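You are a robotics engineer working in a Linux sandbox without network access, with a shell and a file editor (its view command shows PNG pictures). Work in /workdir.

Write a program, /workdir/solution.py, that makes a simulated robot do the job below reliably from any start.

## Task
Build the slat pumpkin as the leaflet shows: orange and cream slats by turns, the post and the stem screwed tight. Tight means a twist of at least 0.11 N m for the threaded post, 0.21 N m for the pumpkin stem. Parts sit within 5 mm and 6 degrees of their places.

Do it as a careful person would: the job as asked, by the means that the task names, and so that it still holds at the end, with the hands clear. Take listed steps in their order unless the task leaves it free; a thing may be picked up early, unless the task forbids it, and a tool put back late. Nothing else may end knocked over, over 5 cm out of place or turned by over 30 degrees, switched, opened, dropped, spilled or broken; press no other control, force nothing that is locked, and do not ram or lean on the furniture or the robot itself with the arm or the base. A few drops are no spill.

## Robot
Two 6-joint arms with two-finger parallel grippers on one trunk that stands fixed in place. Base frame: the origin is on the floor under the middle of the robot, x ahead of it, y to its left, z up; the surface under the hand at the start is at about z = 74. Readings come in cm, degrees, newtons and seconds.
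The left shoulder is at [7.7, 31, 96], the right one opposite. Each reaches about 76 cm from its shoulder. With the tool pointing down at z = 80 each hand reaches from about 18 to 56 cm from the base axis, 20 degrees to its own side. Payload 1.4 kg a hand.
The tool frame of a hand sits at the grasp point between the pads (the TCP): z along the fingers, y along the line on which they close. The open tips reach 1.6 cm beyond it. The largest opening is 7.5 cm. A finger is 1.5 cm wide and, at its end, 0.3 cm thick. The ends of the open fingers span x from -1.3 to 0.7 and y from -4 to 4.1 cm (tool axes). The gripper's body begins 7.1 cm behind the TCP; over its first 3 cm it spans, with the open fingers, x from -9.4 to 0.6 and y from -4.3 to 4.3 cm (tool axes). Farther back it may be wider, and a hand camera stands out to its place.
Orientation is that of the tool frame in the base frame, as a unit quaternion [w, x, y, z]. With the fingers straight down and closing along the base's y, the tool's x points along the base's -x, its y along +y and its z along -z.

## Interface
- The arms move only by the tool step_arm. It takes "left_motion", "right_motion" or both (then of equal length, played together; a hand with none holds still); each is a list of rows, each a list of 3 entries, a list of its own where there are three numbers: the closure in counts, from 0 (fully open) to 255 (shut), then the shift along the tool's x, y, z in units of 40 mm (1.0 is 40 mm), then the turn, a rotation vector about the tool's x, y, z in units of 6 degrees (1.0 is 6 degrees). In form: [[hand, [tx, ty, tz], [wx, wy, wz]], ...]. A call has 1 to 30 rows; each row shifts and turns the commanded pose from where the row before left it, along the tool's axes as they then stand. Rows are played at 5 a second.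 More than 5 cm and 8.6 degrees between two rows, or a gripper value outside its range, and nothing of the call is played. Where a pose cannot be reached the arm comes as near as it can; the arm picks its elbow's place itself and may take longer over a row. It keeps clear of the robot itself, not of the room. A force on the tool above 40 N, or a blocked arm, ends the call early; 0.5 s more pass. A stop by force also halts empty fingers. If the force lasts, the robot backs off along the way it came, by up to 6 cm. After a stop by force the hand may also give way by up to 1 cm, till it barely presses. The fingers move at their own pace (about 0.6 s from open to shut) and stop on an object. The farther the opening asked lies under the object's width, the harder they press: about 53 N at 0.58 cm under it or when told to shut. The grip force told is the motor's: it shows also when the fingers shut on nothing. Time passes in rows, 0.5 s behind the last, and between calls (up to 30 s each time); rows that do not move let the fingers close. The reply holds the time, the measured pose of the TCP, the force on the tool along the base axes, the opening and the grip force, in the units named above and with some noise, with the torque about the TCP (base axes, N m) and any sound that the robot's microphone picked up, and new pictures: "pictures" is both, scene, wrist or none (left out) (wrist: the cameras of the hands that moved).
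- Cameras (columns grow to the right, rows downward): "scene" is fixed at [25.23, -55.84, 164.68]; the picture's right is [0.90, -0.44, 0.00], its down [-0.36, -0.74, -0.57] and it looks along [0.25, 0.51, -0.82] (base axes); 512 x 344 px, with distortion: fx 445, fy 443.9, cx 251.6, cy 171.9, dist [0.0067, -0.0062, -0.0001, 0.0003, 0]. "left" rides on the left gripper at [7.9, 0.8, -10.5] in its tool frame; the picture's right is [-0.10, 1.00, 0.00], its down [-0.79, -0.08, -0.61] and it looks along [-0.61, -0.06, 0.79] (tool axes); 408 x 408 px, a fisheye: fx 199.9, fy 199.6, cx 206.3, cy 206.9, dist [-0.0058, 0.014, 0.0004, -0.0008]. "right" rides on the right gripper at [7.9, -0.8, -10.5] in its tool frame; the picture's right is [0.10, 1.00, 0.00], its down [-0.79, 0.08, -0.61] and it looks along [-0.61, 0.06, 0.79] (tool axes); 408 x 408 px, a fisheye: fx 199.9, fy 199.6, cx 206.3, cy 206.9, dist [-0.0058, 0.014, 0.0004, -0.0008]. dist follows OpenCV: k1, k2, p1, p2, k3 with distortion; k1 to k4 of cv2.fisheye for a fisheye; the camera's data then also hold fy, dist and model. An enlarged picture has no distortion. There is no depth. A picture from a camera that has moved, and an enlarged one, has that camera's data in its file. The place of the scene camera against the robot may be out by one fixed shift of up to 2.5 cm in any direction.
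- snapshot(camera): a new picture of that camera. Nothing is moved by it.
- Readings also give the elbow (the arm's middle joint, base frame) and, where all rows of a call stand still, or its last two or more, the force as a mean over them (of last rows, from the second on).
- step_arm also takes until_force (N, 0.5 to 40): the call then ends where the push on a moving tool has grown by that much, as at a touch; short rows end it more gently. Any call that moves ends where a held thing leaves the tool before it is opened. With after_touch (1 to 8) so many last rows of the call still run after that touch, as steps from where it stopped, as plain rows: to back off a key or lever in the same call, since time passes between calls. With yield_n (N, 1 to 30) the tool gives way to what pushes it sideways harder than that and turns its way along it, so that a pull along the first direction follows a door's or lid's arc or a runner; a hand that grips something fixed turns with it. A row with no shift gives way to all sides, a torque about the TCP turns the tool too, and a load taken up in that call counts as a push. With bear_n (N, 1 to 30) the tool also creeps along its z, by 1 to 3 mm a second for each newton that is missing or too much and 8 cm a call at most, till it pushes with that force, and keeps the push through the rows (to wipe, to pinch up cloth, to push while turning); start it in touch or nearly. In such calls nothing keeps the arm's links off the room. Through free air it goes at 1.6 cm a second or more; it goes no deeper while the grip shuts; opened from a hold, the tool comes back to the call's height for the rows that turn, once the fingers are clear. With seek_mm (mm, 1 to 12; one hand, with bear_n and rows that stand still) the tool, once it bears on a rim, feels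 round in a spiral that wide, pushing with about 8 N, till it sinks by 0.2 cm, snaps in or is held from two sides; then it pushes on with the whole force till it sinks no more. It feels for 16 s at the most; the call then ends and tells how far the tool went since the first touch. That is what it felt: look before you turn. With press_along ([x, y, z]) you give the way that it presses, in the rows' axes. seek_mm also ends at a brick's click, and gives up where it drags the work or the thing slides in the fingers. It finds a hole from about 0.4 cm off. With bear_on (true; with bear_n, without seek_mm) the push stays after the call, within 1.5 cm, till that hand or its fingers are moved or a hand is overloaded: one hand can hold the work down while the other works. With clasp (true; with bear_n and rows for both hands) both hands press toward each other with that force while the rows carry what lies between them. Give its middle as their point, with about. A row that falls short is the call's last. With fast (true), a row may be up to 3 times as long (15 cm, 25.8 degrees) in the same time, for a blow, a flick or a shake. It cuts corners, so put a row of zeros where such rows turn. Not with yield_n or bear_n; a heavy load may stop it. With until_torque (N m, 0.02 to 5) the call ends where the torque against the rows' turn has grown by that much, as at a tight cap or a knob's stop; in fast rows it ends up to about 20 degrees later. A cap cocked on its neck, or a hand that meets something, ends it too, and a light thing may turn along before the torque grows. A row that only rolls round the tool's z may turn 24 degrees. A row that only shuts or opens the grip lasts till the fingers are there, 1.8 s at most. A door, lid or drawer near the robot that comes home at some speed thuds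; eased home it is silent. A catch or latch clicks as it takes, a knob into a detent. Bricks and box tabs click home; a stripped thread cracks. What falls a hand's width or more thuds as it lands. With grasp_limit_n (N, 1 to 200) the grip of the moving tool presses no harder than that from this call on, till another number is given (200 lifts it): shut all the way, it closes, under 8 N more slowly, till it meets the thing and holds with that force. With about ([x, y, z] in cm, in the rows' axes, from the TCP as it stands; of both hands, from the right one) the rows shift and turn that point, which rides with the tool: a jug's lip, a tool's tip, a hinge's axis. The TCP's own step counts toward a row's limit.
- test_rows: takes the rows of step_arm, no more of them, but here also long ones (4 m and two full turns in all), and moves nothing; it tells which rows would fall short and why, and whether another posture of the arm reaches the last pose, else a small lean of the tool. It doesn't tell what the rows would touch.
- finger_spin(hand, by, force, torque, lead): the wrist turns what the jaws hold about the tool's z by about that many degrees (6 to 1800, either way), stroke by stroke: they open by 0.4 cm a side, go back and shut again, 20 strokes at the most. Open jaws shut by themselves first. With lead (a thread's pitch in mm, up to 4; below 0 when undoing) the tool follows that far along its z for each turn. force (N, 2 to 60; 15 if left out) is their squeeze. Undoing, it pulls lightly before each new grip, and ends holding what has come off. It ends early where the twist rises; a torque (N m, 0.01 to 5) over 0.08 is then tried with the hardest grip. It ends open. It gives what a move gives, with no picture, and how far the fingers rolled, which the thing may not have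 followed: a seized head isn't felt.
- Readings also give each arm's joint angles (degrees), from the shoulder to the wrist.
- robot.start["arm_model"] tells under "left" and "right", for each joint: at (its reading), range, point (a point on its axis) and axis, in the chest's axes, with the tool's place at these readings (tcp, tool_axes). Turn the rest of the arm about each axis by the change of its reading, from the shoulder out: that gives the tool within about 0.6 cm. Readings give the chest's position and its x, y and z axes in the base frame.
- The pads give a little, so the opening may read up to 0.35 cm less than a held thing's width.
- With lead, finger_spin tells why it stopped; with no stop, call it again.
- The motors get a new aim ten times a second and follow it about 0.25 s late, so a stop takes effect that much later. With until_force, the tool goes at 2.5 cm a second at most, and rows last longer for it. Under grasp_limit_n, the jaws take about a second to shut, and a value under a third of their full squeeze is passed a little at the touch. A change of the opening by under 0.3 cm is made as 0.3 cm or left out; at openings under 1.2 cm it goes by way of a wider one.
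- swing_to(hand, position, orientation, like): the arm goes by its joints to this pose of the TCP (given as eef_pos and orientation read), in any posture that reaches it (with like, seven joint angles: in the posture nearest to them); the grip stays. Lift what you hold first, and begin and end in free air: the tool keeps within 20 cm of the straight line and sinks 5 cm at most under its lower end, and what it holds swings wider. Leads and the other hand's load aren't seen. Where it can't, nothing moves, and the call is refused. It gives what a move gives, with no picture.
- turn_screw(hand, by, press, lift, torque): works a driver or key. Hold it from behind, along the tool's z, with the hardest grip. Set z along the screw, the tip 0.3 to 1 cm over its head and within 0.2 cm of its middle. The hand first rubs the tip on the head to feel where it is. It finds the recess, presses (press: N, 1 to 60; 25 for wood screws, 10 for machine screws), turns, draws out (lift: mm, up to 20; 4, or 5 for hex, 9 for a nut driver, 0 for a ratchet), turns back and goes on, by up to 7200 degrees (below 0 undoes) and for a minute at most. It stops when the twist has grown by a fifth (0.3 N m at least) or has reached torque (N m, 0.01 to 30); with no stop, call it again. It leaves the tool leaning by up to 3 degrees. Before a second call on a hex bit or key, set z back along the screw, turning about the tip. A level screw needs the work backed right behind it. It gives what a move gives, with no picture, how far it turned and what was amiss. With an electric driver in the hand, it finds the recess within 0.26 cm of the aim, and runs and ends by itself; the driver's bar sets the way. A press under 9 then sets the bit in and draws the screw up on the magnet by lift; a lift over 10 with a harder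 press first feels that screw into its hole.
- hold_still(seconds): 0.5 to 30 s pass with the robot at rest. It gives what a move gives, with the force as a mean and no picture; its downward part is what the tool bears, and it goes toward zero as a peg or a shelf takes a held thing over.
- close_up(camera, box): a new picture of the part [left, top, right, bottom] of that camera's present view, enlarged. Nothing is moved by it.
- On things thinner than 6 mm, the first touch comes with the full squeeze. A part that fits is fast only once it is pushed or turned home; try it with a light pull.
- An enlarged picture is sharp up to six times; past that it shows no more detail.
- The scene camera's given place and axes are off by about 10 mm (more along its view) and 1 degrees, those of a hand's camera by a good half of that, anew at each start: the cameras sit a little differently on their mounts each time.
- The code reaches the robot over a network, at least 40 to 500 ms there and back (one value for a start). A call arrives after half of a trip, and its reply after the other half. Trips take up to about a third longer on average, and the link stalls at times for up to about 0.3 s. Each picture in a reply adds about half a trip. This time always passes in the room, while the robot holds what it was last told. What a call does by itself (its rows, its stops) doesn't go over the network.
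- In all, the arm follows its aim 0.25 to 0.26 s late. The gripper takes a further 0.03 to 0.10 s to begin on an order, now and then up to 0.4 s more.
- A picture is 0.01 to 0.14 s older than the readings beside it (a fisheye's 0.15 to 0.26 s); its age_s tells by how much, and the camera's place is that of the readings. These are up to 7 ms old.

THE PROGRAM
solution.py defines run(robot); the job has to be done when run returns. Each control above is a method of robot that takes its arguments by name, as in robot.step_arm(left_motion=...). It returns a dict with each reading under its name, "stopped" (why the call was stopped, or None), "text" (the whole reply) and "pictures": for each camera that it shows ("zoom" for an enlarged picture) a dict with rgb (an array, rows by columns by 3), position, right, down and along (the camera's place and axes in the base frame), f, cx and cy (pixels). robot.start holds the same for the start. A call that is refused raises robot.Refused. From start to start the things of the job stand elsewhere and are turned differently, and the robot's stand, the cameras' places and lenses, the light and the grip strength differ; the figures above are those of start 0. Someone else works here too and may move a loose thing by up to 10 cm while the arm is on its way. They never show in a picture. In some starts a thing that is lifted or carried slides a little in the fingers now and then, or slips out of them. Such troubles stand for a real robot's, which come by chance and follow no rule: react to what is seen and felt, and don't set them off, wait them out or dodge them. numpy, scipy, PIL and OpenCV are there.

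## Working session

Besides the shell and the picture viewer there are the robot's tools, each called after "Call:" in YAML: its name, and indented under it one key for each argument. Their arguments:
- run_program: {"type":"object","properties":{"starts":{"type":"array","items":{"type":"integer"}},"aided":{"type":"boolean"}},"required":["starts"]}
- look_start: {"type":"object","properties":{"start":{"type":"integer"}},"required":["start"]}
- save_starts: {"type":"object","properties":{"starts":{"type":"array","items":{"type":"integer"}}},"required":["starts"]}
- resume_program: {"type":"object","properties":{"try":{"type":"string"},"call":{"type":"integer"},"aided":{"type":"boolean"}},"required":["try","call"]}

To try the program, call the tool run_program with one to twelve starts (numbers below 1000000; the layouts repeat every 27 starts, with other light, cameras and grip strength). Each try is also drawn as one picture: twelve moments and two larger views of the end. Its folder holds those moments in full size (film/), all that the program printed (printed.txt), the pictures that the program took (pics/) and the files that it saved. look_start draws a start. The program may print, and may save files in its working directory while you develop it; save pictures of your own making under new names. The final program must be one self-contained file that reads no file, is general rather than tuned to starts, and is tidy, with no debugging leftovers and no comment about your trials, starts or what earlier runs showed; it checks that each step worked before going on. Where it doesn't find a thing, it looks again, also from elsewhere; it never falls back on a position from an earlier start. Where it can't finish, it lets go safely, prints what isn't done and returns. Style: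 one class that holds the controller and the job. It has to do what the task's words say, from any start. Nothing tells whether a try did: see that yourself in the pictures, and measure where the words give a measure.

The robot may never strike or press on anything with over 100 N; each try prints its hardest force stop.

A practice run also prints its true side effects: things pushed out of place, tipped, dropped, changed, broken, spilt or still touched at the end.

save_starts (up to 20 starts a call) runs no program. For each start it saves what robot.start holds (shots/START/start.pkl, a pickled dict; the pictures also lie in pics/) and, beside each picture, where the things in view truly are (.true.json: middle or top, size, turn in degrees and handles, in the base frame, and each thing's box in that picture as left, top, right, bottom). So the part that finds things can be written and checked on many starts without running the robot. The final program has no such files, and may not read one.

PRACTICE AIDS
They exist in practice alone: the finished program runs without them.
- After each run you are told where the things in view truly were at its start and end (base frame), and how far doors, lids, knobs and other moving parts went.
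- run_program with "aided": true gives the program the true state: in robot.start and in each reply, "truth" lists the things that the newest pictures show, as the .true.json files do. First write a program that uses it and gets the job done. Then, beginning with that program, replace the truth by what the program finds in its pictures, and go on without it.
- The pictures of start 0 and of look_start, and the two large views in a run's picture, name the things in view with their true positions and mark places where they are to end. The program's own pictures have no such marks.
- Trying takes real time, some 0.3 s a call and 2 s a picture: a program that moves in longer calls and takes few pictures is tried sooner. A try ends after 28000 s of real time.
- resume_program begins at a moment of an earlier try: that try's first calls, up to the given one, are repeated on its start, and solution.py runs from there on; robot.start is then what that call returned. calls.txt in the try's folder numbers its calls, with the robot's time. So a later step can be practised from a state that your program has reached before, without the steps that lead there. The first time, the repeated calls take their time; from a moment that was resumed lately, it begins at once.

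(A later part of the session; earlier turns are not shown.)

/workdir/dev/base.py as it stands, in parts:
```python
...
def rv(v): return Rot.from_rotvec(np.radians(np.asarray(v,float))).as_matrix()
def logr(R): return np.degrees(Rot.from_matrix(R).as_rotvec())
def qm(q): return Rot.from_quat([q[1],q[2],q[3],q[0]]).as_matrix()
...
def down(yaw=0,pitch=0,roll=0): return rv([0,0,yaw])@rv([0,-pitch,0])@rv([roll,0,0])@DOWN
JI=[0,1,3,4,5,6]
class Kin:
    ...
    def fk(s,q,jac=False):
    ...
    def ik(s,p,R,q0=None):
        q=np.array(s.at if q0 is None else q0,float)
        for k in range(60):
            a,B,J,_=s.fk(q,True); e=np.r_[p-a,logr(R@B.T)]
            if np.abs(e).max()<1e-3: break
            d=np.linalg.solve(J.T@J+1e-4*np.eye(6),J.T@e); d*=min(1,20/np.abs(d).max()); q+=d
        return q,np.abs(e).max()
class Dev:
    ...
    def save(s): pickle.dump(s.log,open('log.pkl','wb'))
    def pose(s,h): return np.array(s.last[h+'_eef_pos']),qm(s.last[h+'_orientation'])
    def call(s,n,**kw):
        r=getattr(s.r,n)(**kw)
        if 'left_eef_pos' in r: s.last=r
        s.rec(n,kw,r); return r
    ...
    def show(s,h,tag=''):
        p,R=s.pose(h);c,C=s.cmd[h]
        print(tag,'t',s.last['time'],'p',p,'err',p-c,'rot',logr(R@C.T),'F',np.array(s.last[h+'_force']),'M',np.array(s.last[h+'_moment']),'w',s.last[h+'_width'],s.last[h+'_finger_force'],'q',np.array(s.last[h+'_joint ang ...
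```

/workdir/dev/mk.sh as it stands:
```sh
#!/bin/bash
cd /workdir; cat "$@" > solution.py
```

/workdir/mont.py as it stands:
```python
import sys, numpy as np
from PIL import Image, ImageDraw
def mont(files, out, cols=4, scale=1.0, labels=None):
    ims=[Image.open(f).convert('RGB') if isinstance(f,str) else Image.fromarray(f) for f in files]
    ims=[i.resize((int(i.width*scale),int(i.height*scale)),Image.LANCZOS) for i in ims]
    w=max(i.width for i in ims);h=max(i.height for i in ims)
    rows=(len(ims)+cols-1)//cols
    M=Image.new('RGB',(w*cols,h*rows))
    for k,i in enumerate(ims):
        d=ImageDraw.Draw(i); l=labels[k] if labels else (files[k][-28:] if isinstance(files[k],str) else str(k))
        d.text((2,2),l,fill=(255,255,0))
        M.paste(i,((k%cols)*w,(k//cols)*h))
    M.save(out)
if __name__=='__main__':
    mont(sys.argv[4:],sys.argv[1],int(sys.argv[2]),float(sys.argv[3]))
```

View /workdir/m1.png

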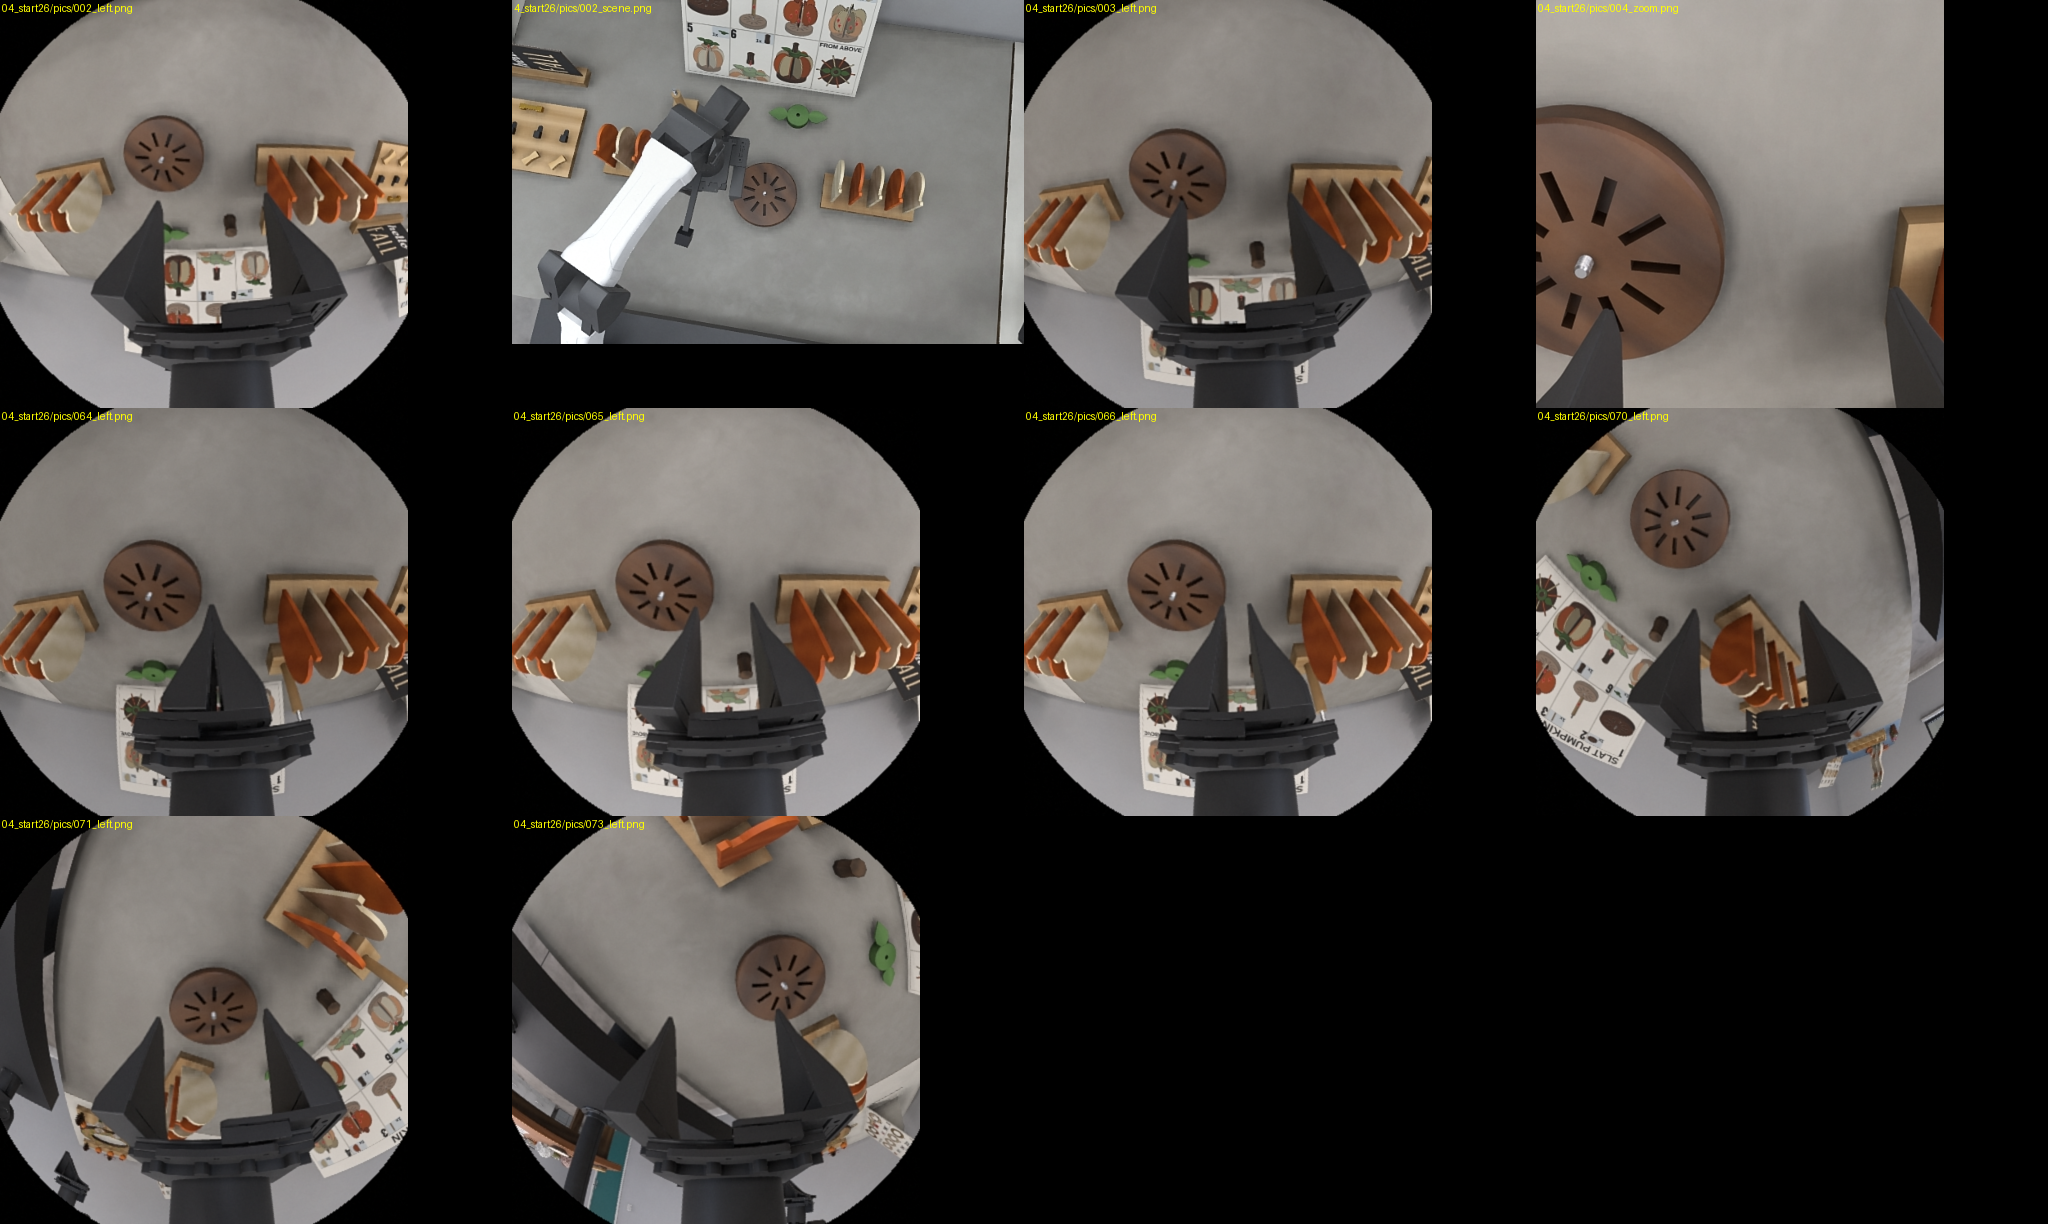

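```bash
cd /workdir; cat >> dev/base.py <<'E'
class Cam:
    def __init__(s,p):
        s.rgb=p['rgb']; s.t=np.array(p['position'],float)
        s.R=Rot.from_matrix(np.array([p['right'],p['down'],p['along']]).T).as_matrix()
        s.f=np.array([p['f'],p.get('fy',p['f'])]); s.c=np.array([p['cx'],p['cy']]); s.model=p.get('model'); s.k=np.array(p.get('dist',[0]*5),float)
    def pix(s,X):
        X=np.asarray(X,float)
        if s.model=='fisheye':
            r=np.hypot(X[...,0],X[...,1])+1e-12; th=np.arctan2(r,X[...,2]); t2=th*th
            g=th*(1+t2*(s.k[0]+t2*(s.k[1]+t2*(s.k[2]+t2*s.k[3]))))/r
            return X[...,:2]*g[...,None]*s.f+s.c
        x=X[...,:2]/np.maximum(X[...,2:],1e-6)
        if s.model=='radial':
            r2=(x*x).sum(-1,keepdims=True); x=x*(1+r2*(s.k[0]+r2*s.k[1]))
        return x*s.f+s.c
    def proj(s,P): return s.pix((np.asarray(P,float)-s.t)@s.R)
    def ray(s,uv):
        x=(np.asarray(uv,float)-s.c)/s.f; r=np.linalg.norm(x,axis=-1,keepdims=True)+1e-12
        if s.model=='fisheye':
            th=r.copy()
            for _ in range(6): t2=th*th; th=r/(1+t2*(s.k[0]+t2*(s.k[1]+t2*(s.k[2]+t2*s.k[3]))))
            v=np.concatenate([x/r*np.sin(th),np.cos(th)],-1)
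        else:
            if s.model=='radial': x=x/(1+r*r*(s.k[0]+r*r*s.k[1]))
            v=np.concatenate([x,np.ones_like(r)],-1); v/=np.linalg.norm(v,axis=-1,keepdims=True)
        return v@s.R.T
    def onz(s,uv,z):
        v=s.ray(uv); return s.t+v*((z-s.t[2])/v[...,2:])
def zoom(d,name,cam,pts,pad=10):
    uv=cam.proj(pts); H,W=cam.rgb.shape[:2]
    a=np.clip(uv.min(0)-pad,0,[W-20,H-20]); b=np.clip(uv.max(0)+pad,a+20,[W,H])
    return d.call('close_up',camera=name,box=[int(a[0]),int(a[1]),int(b[0]),int(b[1])])['pictures']['zoom']
def ring(c,r,n=16):
    a=np.arange(n)*2*np.pi/n; return np.array(c,float)+r*np.c_[np.cos(a),np.sin(a),0*a]
def handcam(d,h):
    c0=Cam(d.r.start['pictures'][h]); p0=np.array(d.r.start[h+'_eef_pos']);R0=qm(d.r.start[h+'_orientation'])
    p,R=d.pose(h); c0.t=p+R@R0.T@(c0.t-p0); c0.R=R@R0.T@c0.R; return c0
def okq(K,q,m=4): return np.all(q>K.rng[:,0]+m) and np.all(q<K.rng[:,1]-m) and q[2]>15
def jmove(d,h,K,q1,**kw):
    q0,_=K.ik(*d.cmd[h],np.array(d.last[h+'_joint angles'])[JI])
    n=1
    while True:
        P=[K.fk(q0+(q1-q0)*k/n) for k in range(n+1)]
        if all(np.linalg.norm(a[0]-b[0])<3.5 and np.linalg.norm(logr(a[1].T@b[1]))<8 for a,b in zip(P,P[1:])): break
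        n+=1
    rows=[]
    for p,R in P[1:]:
        rows+=d.rows(h,p,R,n=1); d.cmd[h]=(p,R)
    rows+=[[d.grip[h],[0,0,0],[0,0,0]]]*2
    while rows:
        r=d.call('step_arm',**{h+'_motion':rows[:30]},**(kw if len(rows)<=30 else {})); rows=rows[30:]
        for l in r['text'].split('\n'):
            if 'reach' in l or 'stop' in l: print(l)
    return r
E
cat > dev/e2.py <<'E'
def run(robot):
    d=Dev(robot); T={t['name']:t for t in robot.start['truth']}
    c=np.array(T['slotted disc']['centre']); c[2]=76.4
    rng=np.random.default_rng(1)
    try:
        for h,sg in (('left',1),('right',-1)):
            K=Kin(robot.start['arm_model'][h]); home=K.ik(np.array([28,36*sg,102.]),down(0,15))[0]
            jmove(d,h,K,home)
            Q=[]
            while len(Q)<26:
                p=np.array([rng.uniform(26,52),sg*rng.uniform(-6,26),rng.uniform(94,100)])
                if p[0]<38 and abs(p[1]-c[1])<12: p[2]=rng.uniform(86,98)
                az=np.degrees(np.arctan2(p[1]-30*sg,p[0]-6))
                R=down(az+rng.uniform(-108,108),rng.uniform(0,35))
                q,e=K.ik(p,R,home)
                if e>0.01 or not okq(K,q): continue
                cp=p+R@[7.9,0,-10.5]; v=c-cp; v/=np.linalg.norm(v); v=R.T@v
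                if v@[-0.61,0,0.79]<0.72 or v@[-0.79,0,-0.61]>-0.12: continue
                Q.append(q)
            Q.sort(key=lambda q:q[5])
            for q in Q:
                jmove(d,h,K,q); d.show(h)
                zoom(d,h,handcam(d,h),ring(c,7.4),22)
            jmove(d,h,K,home,pictures='wrist')
    finally: d.save()
E
dev/mk.sh dev/base.py dev/e2.py
```

```text
(no output)
```

Call:
run_program:
  starts: [24,6]
  aided: true

```text
start 24: the program ran to its end; ended at 122 s after 108 calls; force stops 0; side effects: none; picture: runs/005_start24/film.png
truly, at the start (base frame, cm): slotted disc middle [42.0, 5.8, 75.8], turned -157.0 degrees; orange pumpkin slat middle [50.5, 38.7, 81.7], turned 0.0 degrees; cream pumpkin slat middle [50.5, 34.6, 81.7], turned 0.0 degrees; orange pumpkin slat middle [50.5, -16.4, 81.7], turned 0.0 degrees; cream pumpkin slat middle [50.5, 26.4, 81.7], turned 0.0 degrees; orange pumpkin slat middle [50.5, 30.5, 81.7], turned 0.0 degrees; cream pumpkin slat middle [50.5, -12.3, 81.7], turned 0.0 degrees; orange pumpkin slat middle [50.5, 22.3, 81.7], turned 0.0 degrees; cream pumpkin slat middle [50.5, -28.7, 81.7], turned 0.0 degrees; orange pumpkin slat middle [50.5, -24.6, 81.7], turned 0.0 degrees; cream pumpkin slat middle [50.5, -20.5, 81.7], turned 0.0 degrees; leaf cap middle [60.4, -12.3, 75.1], turned -85.0 degrees; threaded post middle [62.5, 25.0, 82.2], turned -90.0 degrees; pumpkin stem middle [56.0, 0.9, 76.4], turned 165.0 degrees; cone pick middle [22.5, -61.5, 78.1], turned -90.0 degrees; rose pick middle [30.8, -61.4, 77.0], turned -90.0 degrees
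truly, at the end (base frame, cm): slotted disc middle [42.0, 5.8, 75.8], turned -157.0 degrees; orange pumpkin slat middle [50.5, 38.7, 81.7], turned 0.0 degrees; cream pumpkin slat middle [50.5, 34.6, 81.7], turned 0.0 degrees; orange pumpkin slat middle [50.5, -16.4, 81.7], turned 0.0 degrees; cream pumpkin slat middle [50.5, 26.4, 81.7], turned 0.0 degrees; orange pumpkin slat middle [50.5, 30.5, 81.7], turned 0.0 degrees; cream pumpkin slat middle [50.5, -12.3, 81.7], turned 0.0 degrees; orange pumpkin slat middle [50.5, 22.3, 81.7], turned 0.0 degrees; cream pumpkin slat middle [50.5, -28.7, 81.7], turned 0.0 degrees; orange pumpkin slat middle [50.5, -24.6, 81.7], turned 0.0 degrees; cream pumpkin slat middle [50.5, -20.5, 81.7], turned 0.0 degrees; leaf cap middle [60.4, -12.3, 75.1], turned -85.0 degrees; threaded post middle [62.5, 25.0, 82.2], turned -90.0 degrees; pumpkin stem middle [56.0, 0.9, 76.4], turned 165.0 degrees; cone pick middle [22.5, -61.5, 78.1], turned -90.0 degrees; bow tie joiner middle [45.5, 51.9, 75.6], turned -90.0 degrees
91.8 p [44.9  -7.91 95.88] err [-0.08 -0.13  0.21] rot [ 0.57 -0.31  0.24] F [ 2.5 -0.3 -0.1] M [ 0.05 -0.01  0.06] w 7.49 0.2 q [ 25.3  21.1  87.   43.8  70.3 -32.5]
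 t 93.6 p [37.07 -9.12 98.17] err [ 0.14  0.01 -0.63] rot [0.42 0.83 0.33] F [ 1.2  0.6 -1.3] M [ 0.08 -0.01  0.05] w 7.49 0.0 q [ 32.3  15.6  86.   62.2  78.7 -31.1]
 t 95.3 p [30.31 -8.01 96.45] err [ 0.13  0.13 -0.19] rot [-0.05  0.62  0.11] F [4.  1.5 1.5] M [-0.01  0.03  0.08] w 7.49 0.0 q [ 42.3  10.2  96.1  62.5  83.3 -27.8]
 t 97.0 p [38.23 -5.77 97.42] err [-0.33 -0.31  0.16] rot [-0.69  0.06  0.5 ] F [-2.  -1.2 -1.5] M [-0.07  0.02  0.  ] w 7.49 0.1 q [ 35.9  19.   83.7  57.1  81.7 -22.5]
 t 99.0 p [ 41.64 -20.5   94.94] err [-0.2   0.26 -0.37] rot [0.13 1.13 0.88] F [3.8 0.5 1.2] M [0.04 0.06 0.01] w 7.49 0.0 q [ 14.   15.4  93.5  55.   82.5 -21.5]
 t 101.7 p [34.68  2.37 87.9 ] err [-0.17 -0.09  0.58] rot [0.42 0.19 0.37] F [-1.  -1.8  1.2] M [-0.03  0.1   0.05] w 7.49 0.1 q [47.8 27.8 93.3 37.3 85.8 -9.5]
 t 103.8 p [43.52 -0.09 96.61] err [-0.05  0.44  0.49] rot [ 0.99 -0.59  0.72] F [-2.4 -2.2 -1.2] M [ 0.06 -0.04  0.02] w 7.49 0.1 q [38.4 47.2 40.5 76.5 87.  -9.3]
 t 106.1 p [ 38.48 -18.88  95.83] err [-0.1   0.32 -0.33] rot [-0.01  0.94  0.49] F [2.8 0.7 0.7] M [0.01 0.06 0.05] w 7.49 0.1 q [18.9 14.2 92.6 61.4 87.8 -8.8]
 t 107.8 p [ 40.14 -10.01  94.85] err [ 0.03 -0.12 -0.39] rot [-0.34  1.26  0.42] F [2.9 1.5 0.6] M [0.01 0.07 0.05] w 7.49 0.0 q [ 32.   10.9 101.8  39.   97.4  13.4]
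 t 109.2 p [ 34.74 -11.27  96.3 ] err [ 0.37  0.07 -0.11] rot [ 0.18 -0.09  0.21] F [3.3 1.5 0.5] M [-0.01 -0.01  0.02] w 7.49 0.0 q [ 38.8  -2.1 113.5  40.2 109.9  32.5]
 t 111.3 p [39.21 -0.13 99.39] err [ 0.28 -0.36  0.46] rot [-0.09 -1.11  0.03] F [-2.5 -4.  -1.7] M [-0.04 -0.09  0.01] w 7.49 0.1 q [ 44.5  28.9  65.5  65.2 105.1  34.3]
 t 113.0 p [37.72 -7.   97.94] err [ 0.28  0.33 -0.31] rot [-0.52 -0.44  0.65] F [2.9 2.2 1.5] M [ 0.02 -0.08  0.04] w 7.49 0.0 q [ 37.2  21.1  78.8  66.4 102.6  40.5]
 t 114.7 p [28.85 -8.04 98.69] err [-0.03 -0.08 -0.15] rot [-0.49  1.1   0.03] F [2.5 2.5 1.8] M [-0.08  0.08  0.07] w 7.49 0.1 q [ 50.7   2.1 101.2  63.9 115.9  60.9]
 t 116.6 p [32.79 -6.59 97.3 ] err [ 0.01 -0.07  0.1 ] rot [-0.26 -1.    0.62] F [-3.4 -2.5 -1.6] M [ 0.04 -0.09  0.02] w 7.49 0.1 q [39.1 18.  84.2 74.1 99.9 70.9]
 t 118.5 p [35.43 -1.24 87.5 ] err [ 0.17 -0.39  0.65] rot [-0.25 -0.97  0.22] F [-0.1 -0.8  1.6] M [-0.07  0.    0.04] w 7.49 0.1 q [39.5 33.5 84.6 61.2 93.3 86.3]

start 6: the program ran to its end; ended at 150 s after 108 calls; force stops 0; side effects: none; picture: runs/005_start6/film.png
truly, at the start (base frame, cm): slotted disc middle [43.0, 1.2, 75.8], turned -70.0 degrees; orange pumpkin slat middle [50.5, 28.7, 81.7], turned 0.0 degrees; cream pumpkin slat middle [50.5, 24.6, 81.7], turned 0.0 degrees; orange pumpkin slat middle [50.5, -26.4, 81.7], turned 0.0 degrees; cream pumpkin slat middle [50.5, 16.4, 81.7], turned 0.0 degrees; orange pumpkin slat middle [50.5, 20.5, 81.7], turned 0.0 degrees; cream pumpkin slat middle [50.5, -22.3, 81.7], turned 0.0 degrees; orange pumpkin slat middle [50.5, 12.3, 81.7], turned 0.0 degrees; cream pumpkin slat middle [50.5, -38.7, 81.7], turned 0.0 degrees; orange pumpkin slat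 middle [50.5, -34.6, 81.7], turned 0.0 degrees; cream pumpkin slat middle [50.5, -30.5, 81.7], turned 0.0 degrees; leaf cap middle [72.0, -34.8, 75.1], turned 134.0 degrees; threaded post middle [62.5, 15.0, 82.2], turned -90.0 degrees; pumpkin stem middle [64.7, -4.6, 76.4], turned 166.0 degrees; bow tie joiner middle [45.5, 41.9, 75.6], turned -90.0 degrees; bow tie joiner middle [45.5, 48.3, 75.6], turned -90.0 degrees
truly, at the end (base frame, cm): slotted disc middle [43.0, 1.2, 75.8], turned -70.0 degrees; orange pumpkin slat middle [50.5, 28.7, 81.7], turned 0.0 degrees; cream pumpkin slat middle [50.5, 24.6, 81.7], turned 0.0 degrees; orange pumpkin slat middle [50.5, -26.4, 81.7], turned 0.0 degrees; cream pumpkin slat middle [50.5, 16.4, 81.7], turned 0.0 degrees; orange pumpkin slat middle [50.5, 20.5, 81.7], turned 0.0 degrees; cream pumpkin slat middle [50.5, -22.3, 81.7], turned 0.0 degrees; orange pumpkin slat middle [50.5, 12.3, 81.7], turned 0.0 degrees; cream pumpkin slat middle [50.5, -38.7, 81.7], turned 0.0 degrees; orange pumpkin slat middle [50.5, -34.6, 81.7], turned 0.0 degrees; cream pumpkin slat middle [50.5, -30.5, 81.7], turned 0.0 degrees; leaf cap middle [72.0, -34.8, 75.1], turned 134.0 degrees; threaded post middle [62.5, 15.0, 82.2], turned -90.0 degrees; pumpkin stem middle [64.7, -4.6, 76.4], turned 166.0 degrees; bow tie joiner middle [45.5, 41.9, 75.6], turned -90.0 degrees; bow tie joiner middle [45.5, 48.3, 75.6], turned -90.0 degrees
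[ 38.28 -19.73  97.75] err [-0.01 -0.13 -0.11] rot [0.04 1.17 0.52] F [4.  0.3 0.7] M [0.   0.08 0.07] w 7.51 0.0 q [ 15.2  -2.  109.1  44.7  81.4 -14.3]
 t 114.4 p [30.88  2.06 87.92] err [-0.25 -0.61  0.27] rot [0.1  0.63 0.29] F [-1.8 -2.7  0.6] M [0.01 0.05 0.04] w 7.51 0.0 q [ 51.5  24.1  98.3  38.3  85.  -12.3]
 t 117.1 p [45.55 -3.96 96.49] err [-0.14  0.04  0.32] rot [-0.4  -1.01  0.41] F [-4.5 -3.  -1.8] M [ 0.   -0.13  0.04] w 7.51 0.1 q [ 32.2  24.5  81.4  41.9  83.7 -11.5]
 t 119.2 p [42.33 -0.27 95.93] err [0.03 0.03 0.47] rot [ 1.1  -0.35  0.23] F [-5.  -4.7 -3.2] M [ 0.11 -0.04  0.04] w 7.51 0.1 q [39.1 37.7 58.9 64.2 89.7  1. ]
 t 121.6 p [39.84 -9.54 94.73] err [-0.27  0.35 -0.51] rot [-0.46  1.24  0.86] F [3.3 3.  1.3] M [-0.03  0.05  0.03] w 7.51 0.2 q [ 32.9  10.9 102.   38.8  97.7  13.8]
 t 123.9 p [ 29.84 -16.55  97.54] err [0.42 0.36 0.2 ] rot [ 0.54 -0.1   0.94] F [1.6 1.3 1.5] M [ 0.03 -0.02  0.03] w 7.51 0.1 q [ 32.7 -19.  124.3  43.8  99.8  16.5]
 t 126.8 p [32.07  2.25 93.79] err [-0.44 -0.53  0.12] rot [-0.28  0.68  0.5 ] F [-1.  -3.9 -0.4] M [-0.07  0.04  0.04] w 7.51 0.1 q [ 54.7  13.3 102.5  33.7 105.3  24.1]
 t 129.1 p [30.57 -7.93 93.55] err [ 0.39  0.21 -0.04] rot [-0.37 -0.68  0.38] F [3.9 4.4 1. ] M [-0.06 -0.07 -0.05] w 7.51 0.1 q [ 44.4   2.4 112.7  43.3 101.4  25.3]
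 t 131.1 p [31.72 -4.38 91.38] err [ 0.08 -0.07  0.57] rot [0.37 0.19 0.33] F [ 0.1 -1.1  1.2] M [-0.05  0.11  0.06] w 7.51 0.0 q [ 50.1   4.8 117.9  28.8 109.4  32.1]
 t 133.8 p [36.48 -3.63 91.95] err [-0.08 -0.04  0.35] rot [ 0.04 -0.91  0.45] F [-5.5 -4.6 -2.4] M [ 0.02 -0.15  0.06] w 7.51 0.1 q [39.6 29.5 80.1 62.9 97.9 46.8]
 t 136.0 p [ 35.84 -10.88  94.73] err [-0.34  0.19 -0.22] rot [-0.29  0.95  0.64] F [1.1 2.3 0.2] M [0.01 0.03 0.05] w 7.51 0.2 q [ 32.5  16.4  92.1  62.5 100.6  47.2]
 t 138.5 p [26.12  0.85 90.48] err [ 0.07  0.04 -0.25] rot [-0.55  0.97 -0.09] F [ 1.6  2.3 -0.2] M [-0.01  0.06 -0.03] w 7.51 0.0 q [ 63.5  10.8 111.9  36.4 115.6  47.6]
 t 141.3 p [39.97 -5.57 99.54] err [0.14 0.05 0.24] rot [-0.52 -0.94  0.6 ] F [-4.2 -3.4 -2.6] M [-0.04 -0.09 -0.01] w 7.51 0.2 q [ 37.9  29.8  62.3  78.7 108.6  63.2]
 t 143.9 p [35.75 -1.05 87.52] err [ 0.49 -0.2   0.67] rot [-0.31 -0.82  0.12] F [2.2 1.2 2. ] M [-0.06  0.03  0.03] w 7.51 0.0 q [39.4 34.4 83.1 61.9 93.2 86.3]
 t 146.4 p [31.25 -5.33 90.74] err [-0.05 -0.02 -0.39] rot [-0.47  1.22 -0.09] F [ 2.1  2.8 -0.1] M [-0.01  0.05  0.02] w 7.51 0.1 q [ 53.1  20.1  98.2  63.3 123.1  90.6]
```

```bash
cd /workdir; python3 mont.py m1.png 4 1 $(ls runs/005_start24/pics/*zoom.png | awk 'NR%9==0') $(ls runs/005_start6/pics/*zoom.png | awk 'NR%17==0')
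```

```text
(no output)
```

View /workdir/m1.png

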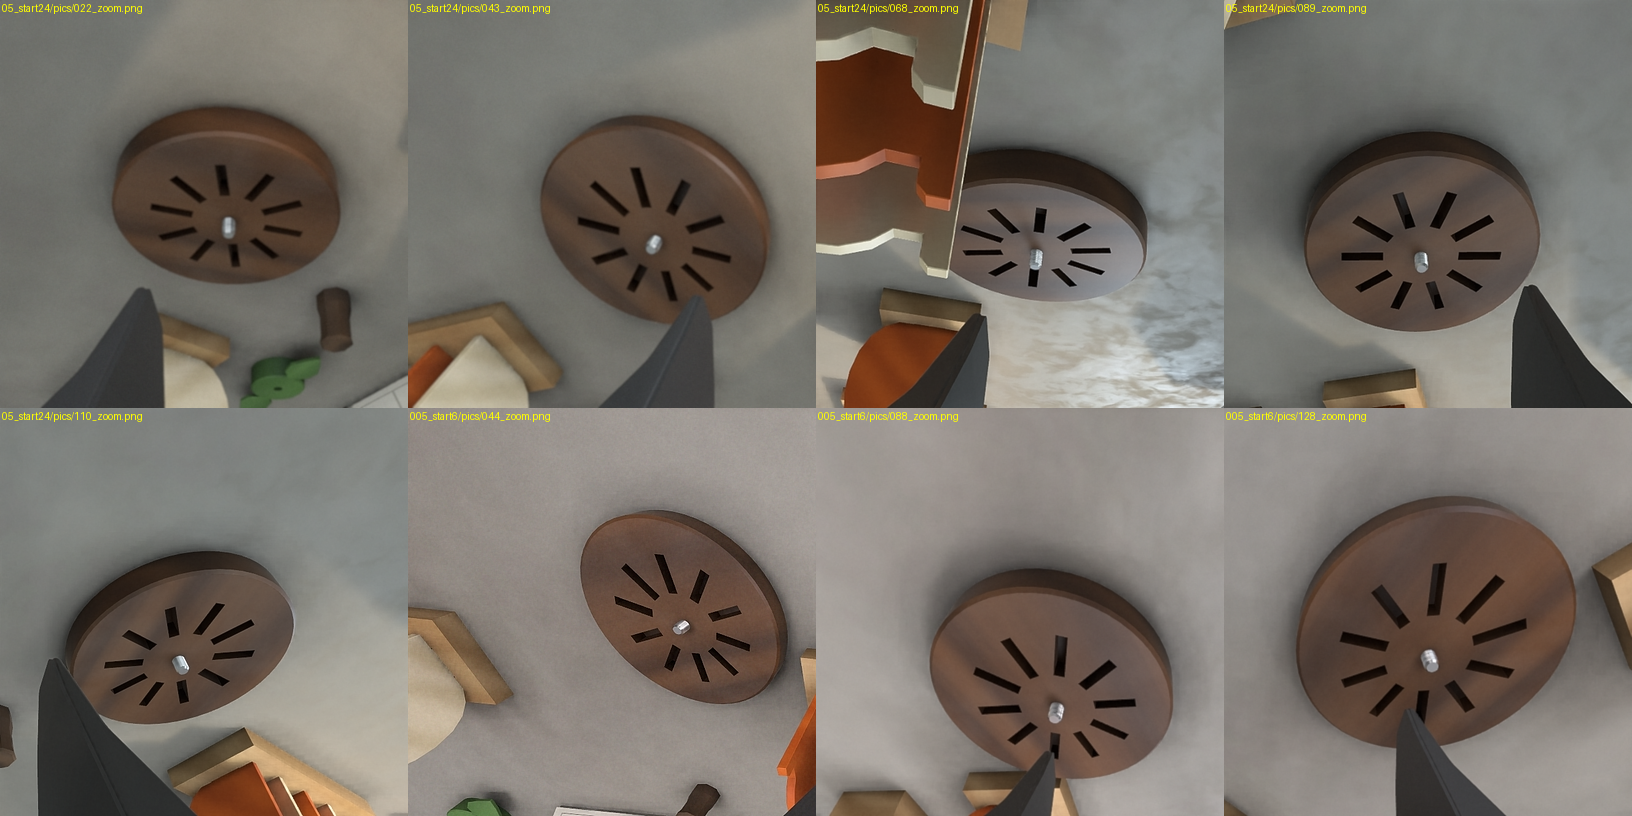

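```bash
cd /workdir; cat > dev/vis.py <<'E'
from base import *
from scipy.ndimage import map_coordinates
def samp(img,uv):
    sh=uv.shape[:-1]; m=uv.reshape(-1,2).astype(np.float32); n=len(m); W=1024; pad=(-n)%W
    m=np.vstack([m,np.zeros((pad,2),np.float32)]).reshape(-1,W,2)
    o=cv2.remap(img,m[...,0],m[...,1],cv2.INTER_LINEAR,borderMode=cv2.BORDER_REPLICATE)
    return o.reshape((-1,)+img.shape[2:])[:n].reshape(sh+img.shape[2:])
def topview(cam,c,half,res,z,img=None):
    g=np.arange(-half,half+1e-6,res); X,Y=np.meshgrid(c[0]+g,c[1]+g,indexing='ij')
    uv=cam.proj(np.stack([X,Y,0*X+z],-1)); H,W=cam.rgb.shape[:2]
    ok=(uv[...,0]>0)&(uv[...,0]<W-1)&(uv[...,1]>0)&(uv[...,1]<H-1)
    return samp(cam.rgb if img is None else img,uv),ok,g
SL=[2.45,5.05,0.65]
def slot_tpl(yaw,res,sc=1):
    n=int(6/res); g=np.arange(-n,n+1)*res/sc; X,Y=np.meshgrid(g,g,indexing='ij')
    r=np.hypot(X,Y); a=np.radians((np.degrees(np.arctan2(Y,X))-yaw+18)%36-18); u=r*np.cos(a); v=np.abs(r*np.sin(a))
    t=((u>SL[0])&(u<SL[1])&(v<SL[2]/2+0.03)).astype(np.float32); m=(r<5.9)&(r>1.2)
    t=cv2.GaussianBlur(t,(0,0),0.12/res); return ((t-t[m].mean())*m).astype(np.float32)
def find_disc(cam,c,half=12,z=76.4,res=0.12):
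    im,ok,g=topview(cam,c,half,res,z,cam.rgb.astype(np.float32).sum(-1)/3)
    k=cv2.getStructuringElement(cv2.MORPH_ELLIPSE,(int(1.4/res)|1,)*2)
    bg=cv2.morphologyEx(im,cv2.MORPH_CLOSE,k); dk=np.clip(1-(im+3)/(bg+3),0,0.6)*ok
    best=(-1,)
    for sc in (0.93,1,1.07):
        for yaw in np.arange(0,36,3.):
            t=slot_tpl(yaw,res,sc); r=cv2.matchTemplate(dk.astype(np.float32),t,cv2.TM_CCORR)/np.maximum(t,0).sum()
            i,j=np.unravel_index(r.argmax(),r.shape); n=t.shape[0]//2
            if r[i,j]>best[0]: best=(r[i,j],np.array([c[0]+g[i+n],c[1]+g[j+n],z]),yaw,sc)
    s,p,yaw,sc=best
    return s,cam.t+(p-cam.t)/sc,rv([0,0,yaw])
def slot_edges(S):
    P=[];T=[]
    for k in range(10):
        R=rv([0,0,36*k])
        for u in np.linspace(S[0]+0.25,S[1]-0.25,7):
            for sg in (1,-1): P.append(R@[u,sg*S[2]/2,0]); T.append(R@[0,sg,0])
        for v in (-0.13,0,0.13):
            P.append(R@[S[0],v,0]);T.append(R@[-1,0,0]);P.append(R@[S[1],v,0]);T.append(R@[1,0,0])
    N=np.array(T); return np.array(P),N,np.cross(N,[0,0,1.])
def measure(cam,img,P,N,T,reach):
    uv=cam.proj(P); t=cam.proj(P+0.01*T)-uv; t/=np.linalg.norm(t,axis=1)[:,None]
    n=np.c_[-t[:,1],t[:,0]]; n*=np.sign(((cam.proj(P+0.01*N)-uv)*n).sum(1))[:,None]
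    s=np.arange(-reach-1,reach+1.01,0.5)
    pr=samp(img,uv[:,None,None]+s[None,:,None,None]*n[:,None,None]+np.array([-1,0,1.])[None,None,:,None]*t[:,None,None]).mean(2)
    g=pr[:,2:]-pr[:,:-2]; s=s[1:-1]
    k=np.clip((g*np.exp(-0.5*(s/(reach*1.2))**2)).argmax(1),1,len(s)-2); i=np.arange(len(k))
    a,b,c=g[i,k-1],g[i,k],g[i,k+1]; off=s[k]+0.5*np.clip(0.5*(a-c)/np.minimum(a-2*b+c,-1e-6),-1,1)
    return uv+off[:,None]*n,n,b
def fit_disc(cam,p,R,S=None):
    P,N,T=slot_edges(SL if S is None else S); img=cv2.GaussianBlur(cam.rgb.astype(np.float32).mean(-1),(0,0),0.7)
    px=cam.f[0]/np.linalg.norm(p-cam.t)
    for reach in (0.45,0.3,0.2,0.12,0.12):
        m,n,g=measure(cam,img,P@R.T+p,N@R.T,T@R.T,max(2,round(reach*px)))
        w0=np.clip(g/np.percentile(g,60),0,1)**2
        for it in range(4):
            f=lambda x:((cam.proj(P@(rv(x[3:])@R).T+p+x[:3])-m)*n).sum(1)
            r=f(np.zeros(6)); J=np.array([(f(e*1e-3)-r)/1e-3 for e in np.eye(6)]).T
            w=w0/(1+(r/max(0.5,reach*px/4))**2)
            x=-np.linalg.solve(J.T@(J*w[:,None])+1e-3*np.eye(6),J.T@(w*r)); p=p+x[:3]; R=rv(x[3:])@R
    return p,R,r,w,(m,n),np.linalg.inv(J.T@(J*w[:,None]))
E
cat > dev/t2.py <<'E'
from vis import *
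import sys
for run in ['005_start24','005_start6']:
    L=pickle.load(open(f'../runs/{run}/log.pkl','rb')); T={t['name']:t for t in L[0][2]['truth']}; c=np.array(T['slotted disc']['centre'])
    out=[];tv=[];res=[]
    for i,(n,kw,r,cmd) in enumerate(L):
        if n!='close_up': continue
        cam=Cam(r['pictures']['zoom']); s,p,R=find_disc(cam,c)
        p,R,e,w,_,C=fit_disc(cam,p,R); h=kw['camera']; rd=L[i-1][2]
        out.append(dict(h=h,cam=(cam.t,cam.R),p=p,R=R,q=np.array(rd[h+'_joint angles'])[JI],rd={k:v for k,v in rd.items() if k!='pictures'},prev=np.array(L[i-3][2][h+'_joint angles'])[JI] if i>3 and h+'_joint angles' in L[i-3][2] else None,C=C,inl=(np.abs(e)<0.6).mean()))
        if len(out)%4==0: print(h,round(s,2),p-[c[0],c[1],76.4],logr(R@rv([0,0,-(T['slotted disc']['yaw']%36)])),round((np.abs(e)<0.6).mean(),2),np.sqrt(np.diag(C))*0.3)
        c2=Cam(r['pictures']['zoom']); c2.t=R.T@(cam.t-p); c2.R=R.T@cam.R
        if out[-1]['inl']>0.5: tv.append(topview(c2,[0,0],8,0.02,0)[0].astype(float))
    pickle.dump((out,c,T['slotted disc']['yaw'],L[0][2]['arm_model']),open(run+'.pkl','wb'))
    m=np.median(tv,0); Image.fromarray(np.clip(m*1.6,0,255).astype(np.uint8)).save('../m1.png')
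    g=m.mean(-1); 
    print('radial',np.round(g[400+110:400+136:2,395:406].mean(1)),np.round(g[400+240:400+266:2,395:406].mean(1)))
    print('across',np.round(g[560:620,400-24:400+25:2].mean(0)))
E
cd dev; python3 t2.py
```

```text
left 0.48 [-0.48  0.2  -0.62] [1.23 1.27 1.33] 0.98 [0.01 0.02 0.03 0.1  0.1  0.05]
left 0.5 [ 0.04  0.58 -0.31] [1.31 0.3  1.28] 0.98 [0.01 0.01 0.03 0.12 0.12 0.05]
left 0.47 [-0.1  -0.29 -0.34] [0.06 1.42 1.22] 0.97 [0.01 0.02 0.02 0.07 0.07 0.05]
left 0.45 [-0.55 -0.35 -0.28] [0.02 0.94 1.35] 0.96 [0.01 0.01 0.04 0.38 0.39 0.07]
left 0.48 [ 0.12 -0.07 -0.18] [-0.72  0.49  1.73] 1.0 [0.02 0.   0.02 0.09 0.1  0.05]
left 0.39 [ 0.45 -0.41 -0.38] [-0.73  0.66  1.49] 1.0 [0.01 0.   0.04 0.49 0.49 0.07]
right 0.51 [-0.15  1.71  0.86] [ 1.38 -0.98  0.46] 0.98 [0.01 0.05 0.04 0.08 0.08 0.06]
right 0.5 [0.04 1.53 1.02] [ 2.33 -1.19  0.41] 0.93 [0.01 0.03 0.02 0.06 0.06 0.05]
right 0.51 [0.32 1.52 0.57] [ 1.97 -1.14  0.17] 0.9 [0.   0.03 0.03 0.08 0.08 0.05]
right 0.44 [-0.04  2.1   0.9 ] [ 2.33 -0.73  0.52] 0.86 [0.01 0.03 0.03 0.08 0.09 0.05]
right 0.5 [0.46 1.54 0.5 ] [ 2.2  -1.16  0.21] 0.86 [0.01 0.02 0.03 0.13 0.13 0.05]
right 0.51 [0.3  1.8  0.63] [ 2.2  -1.    0.58] 0.94 [0.01 0.01 0.03 0.13 0.14 0.06]
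right 0.49 [-0.    1.16  0.6 ] [ 2.39 -1.21  0.42] 0.85 [0.01 0.   0.02 0.1  0.1  0.04]
radial [74. 75. 76. 73. 64. 50. 35. 25. 17. 13. 12. 11. 11.] [13. 14. 14. 15. 17. 24. 35. 50. 61. 69. 72. 71. 72.]
across [71. 71. 69. 62. 46. 33. 24. 20. 17. 15. 14. 13. 12. 11. 11. 11. 11. 13. 19. 31. 45. 61. 70. 71. 71.]
left 0.45 [-0.63 -0.11 -1.99] [ 1.62  1.03 -3.89] 0.85 [0.01 0.03 0.04 0.08 0.09 0.05]
left 0.47 [-0.09 -0.04 -2.26] [ 3.22  0.41 31.27] 0.88 [0.01 0.02 0.03 0.09 0.09 0.04]
left 0.46 [ 1.99 -0.03 -1.32] [ 3.38 -1.81 32.5 ] 0.98 [0.03 0.02 0.03 0.1  0.11 0.07]
left 0.38 [ 1.72  1.03 -1.77] [ 4.68 -1.26 32.58] 0.88 [0.02 0.01 0.02 0.06 0.06 0.05]
left 0.45 [ 1.22  1.86 -1.86] [ 4.57 -0.24 32.07] 0.87 [0.02 0.   0.03 0.08 0.08 0.04]
left 0.46 [ 0.91  1.89 -1.25] [ 4.23  0.58 31.24] 0.86 [0.02 0.01 0.03 0.09 0.09 0.04]
right 0.45 [1.14 0.35 1.04] [ 1.44 -2.69 -1.12] 0.99 [0.01 0.05 0.03 0.06 0.06 0.06]
right 0.49 [1.   1.14 1.26] [ 2.41 -2.49 -0.99] 1.0 [0.   0.03 0.03 0.09 0.09 0.05]
right 0.49 [-0.25  1.6   1.24] [ 3.7  -1.04 -0.95] 0.97 [0.01 0.01 0.02 0.1  0.1  0.05]
right 0.46 [0.36 1.51 1.37] [ 2.93 -2.   -0.79] 1.0 [0.01 0.03 0.04 0.21 0.21 0.1 ]
right 0.47 [-0.45  2.07  1.5 ] [ 3.93 -1.28 -0.63] 0.96 [0.02 0.01 0.02 0.07 0.07 0.05]
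right 0.5 [0.84 1.49 1.76] [ 2.6  -2.46 -1.23] 0.98 [0.02 0.01 0.02 0.1  0.1  0.05]
right 0.47 [-0.34  2.11  1.51] [ 3.23 -1.59 -0.89] 0.96 [0.02 0.   0.02 0.07 0.07 0.05]
radial [71. 72. 72. 73. 64. 46. 27. 14. 11. 10. 10. 11. 11.] [16. 16. 17. 17. 18. 24. 42. 64. 82. 87. 87. 86. 85.]
across [88. 89. 88. 77. 55. 33. 21. 18. 17. 16. 15. 14. 13. 13. 13. 13. 13. 14. 18. 32. 54. 76. 88. 89. 87.]
```

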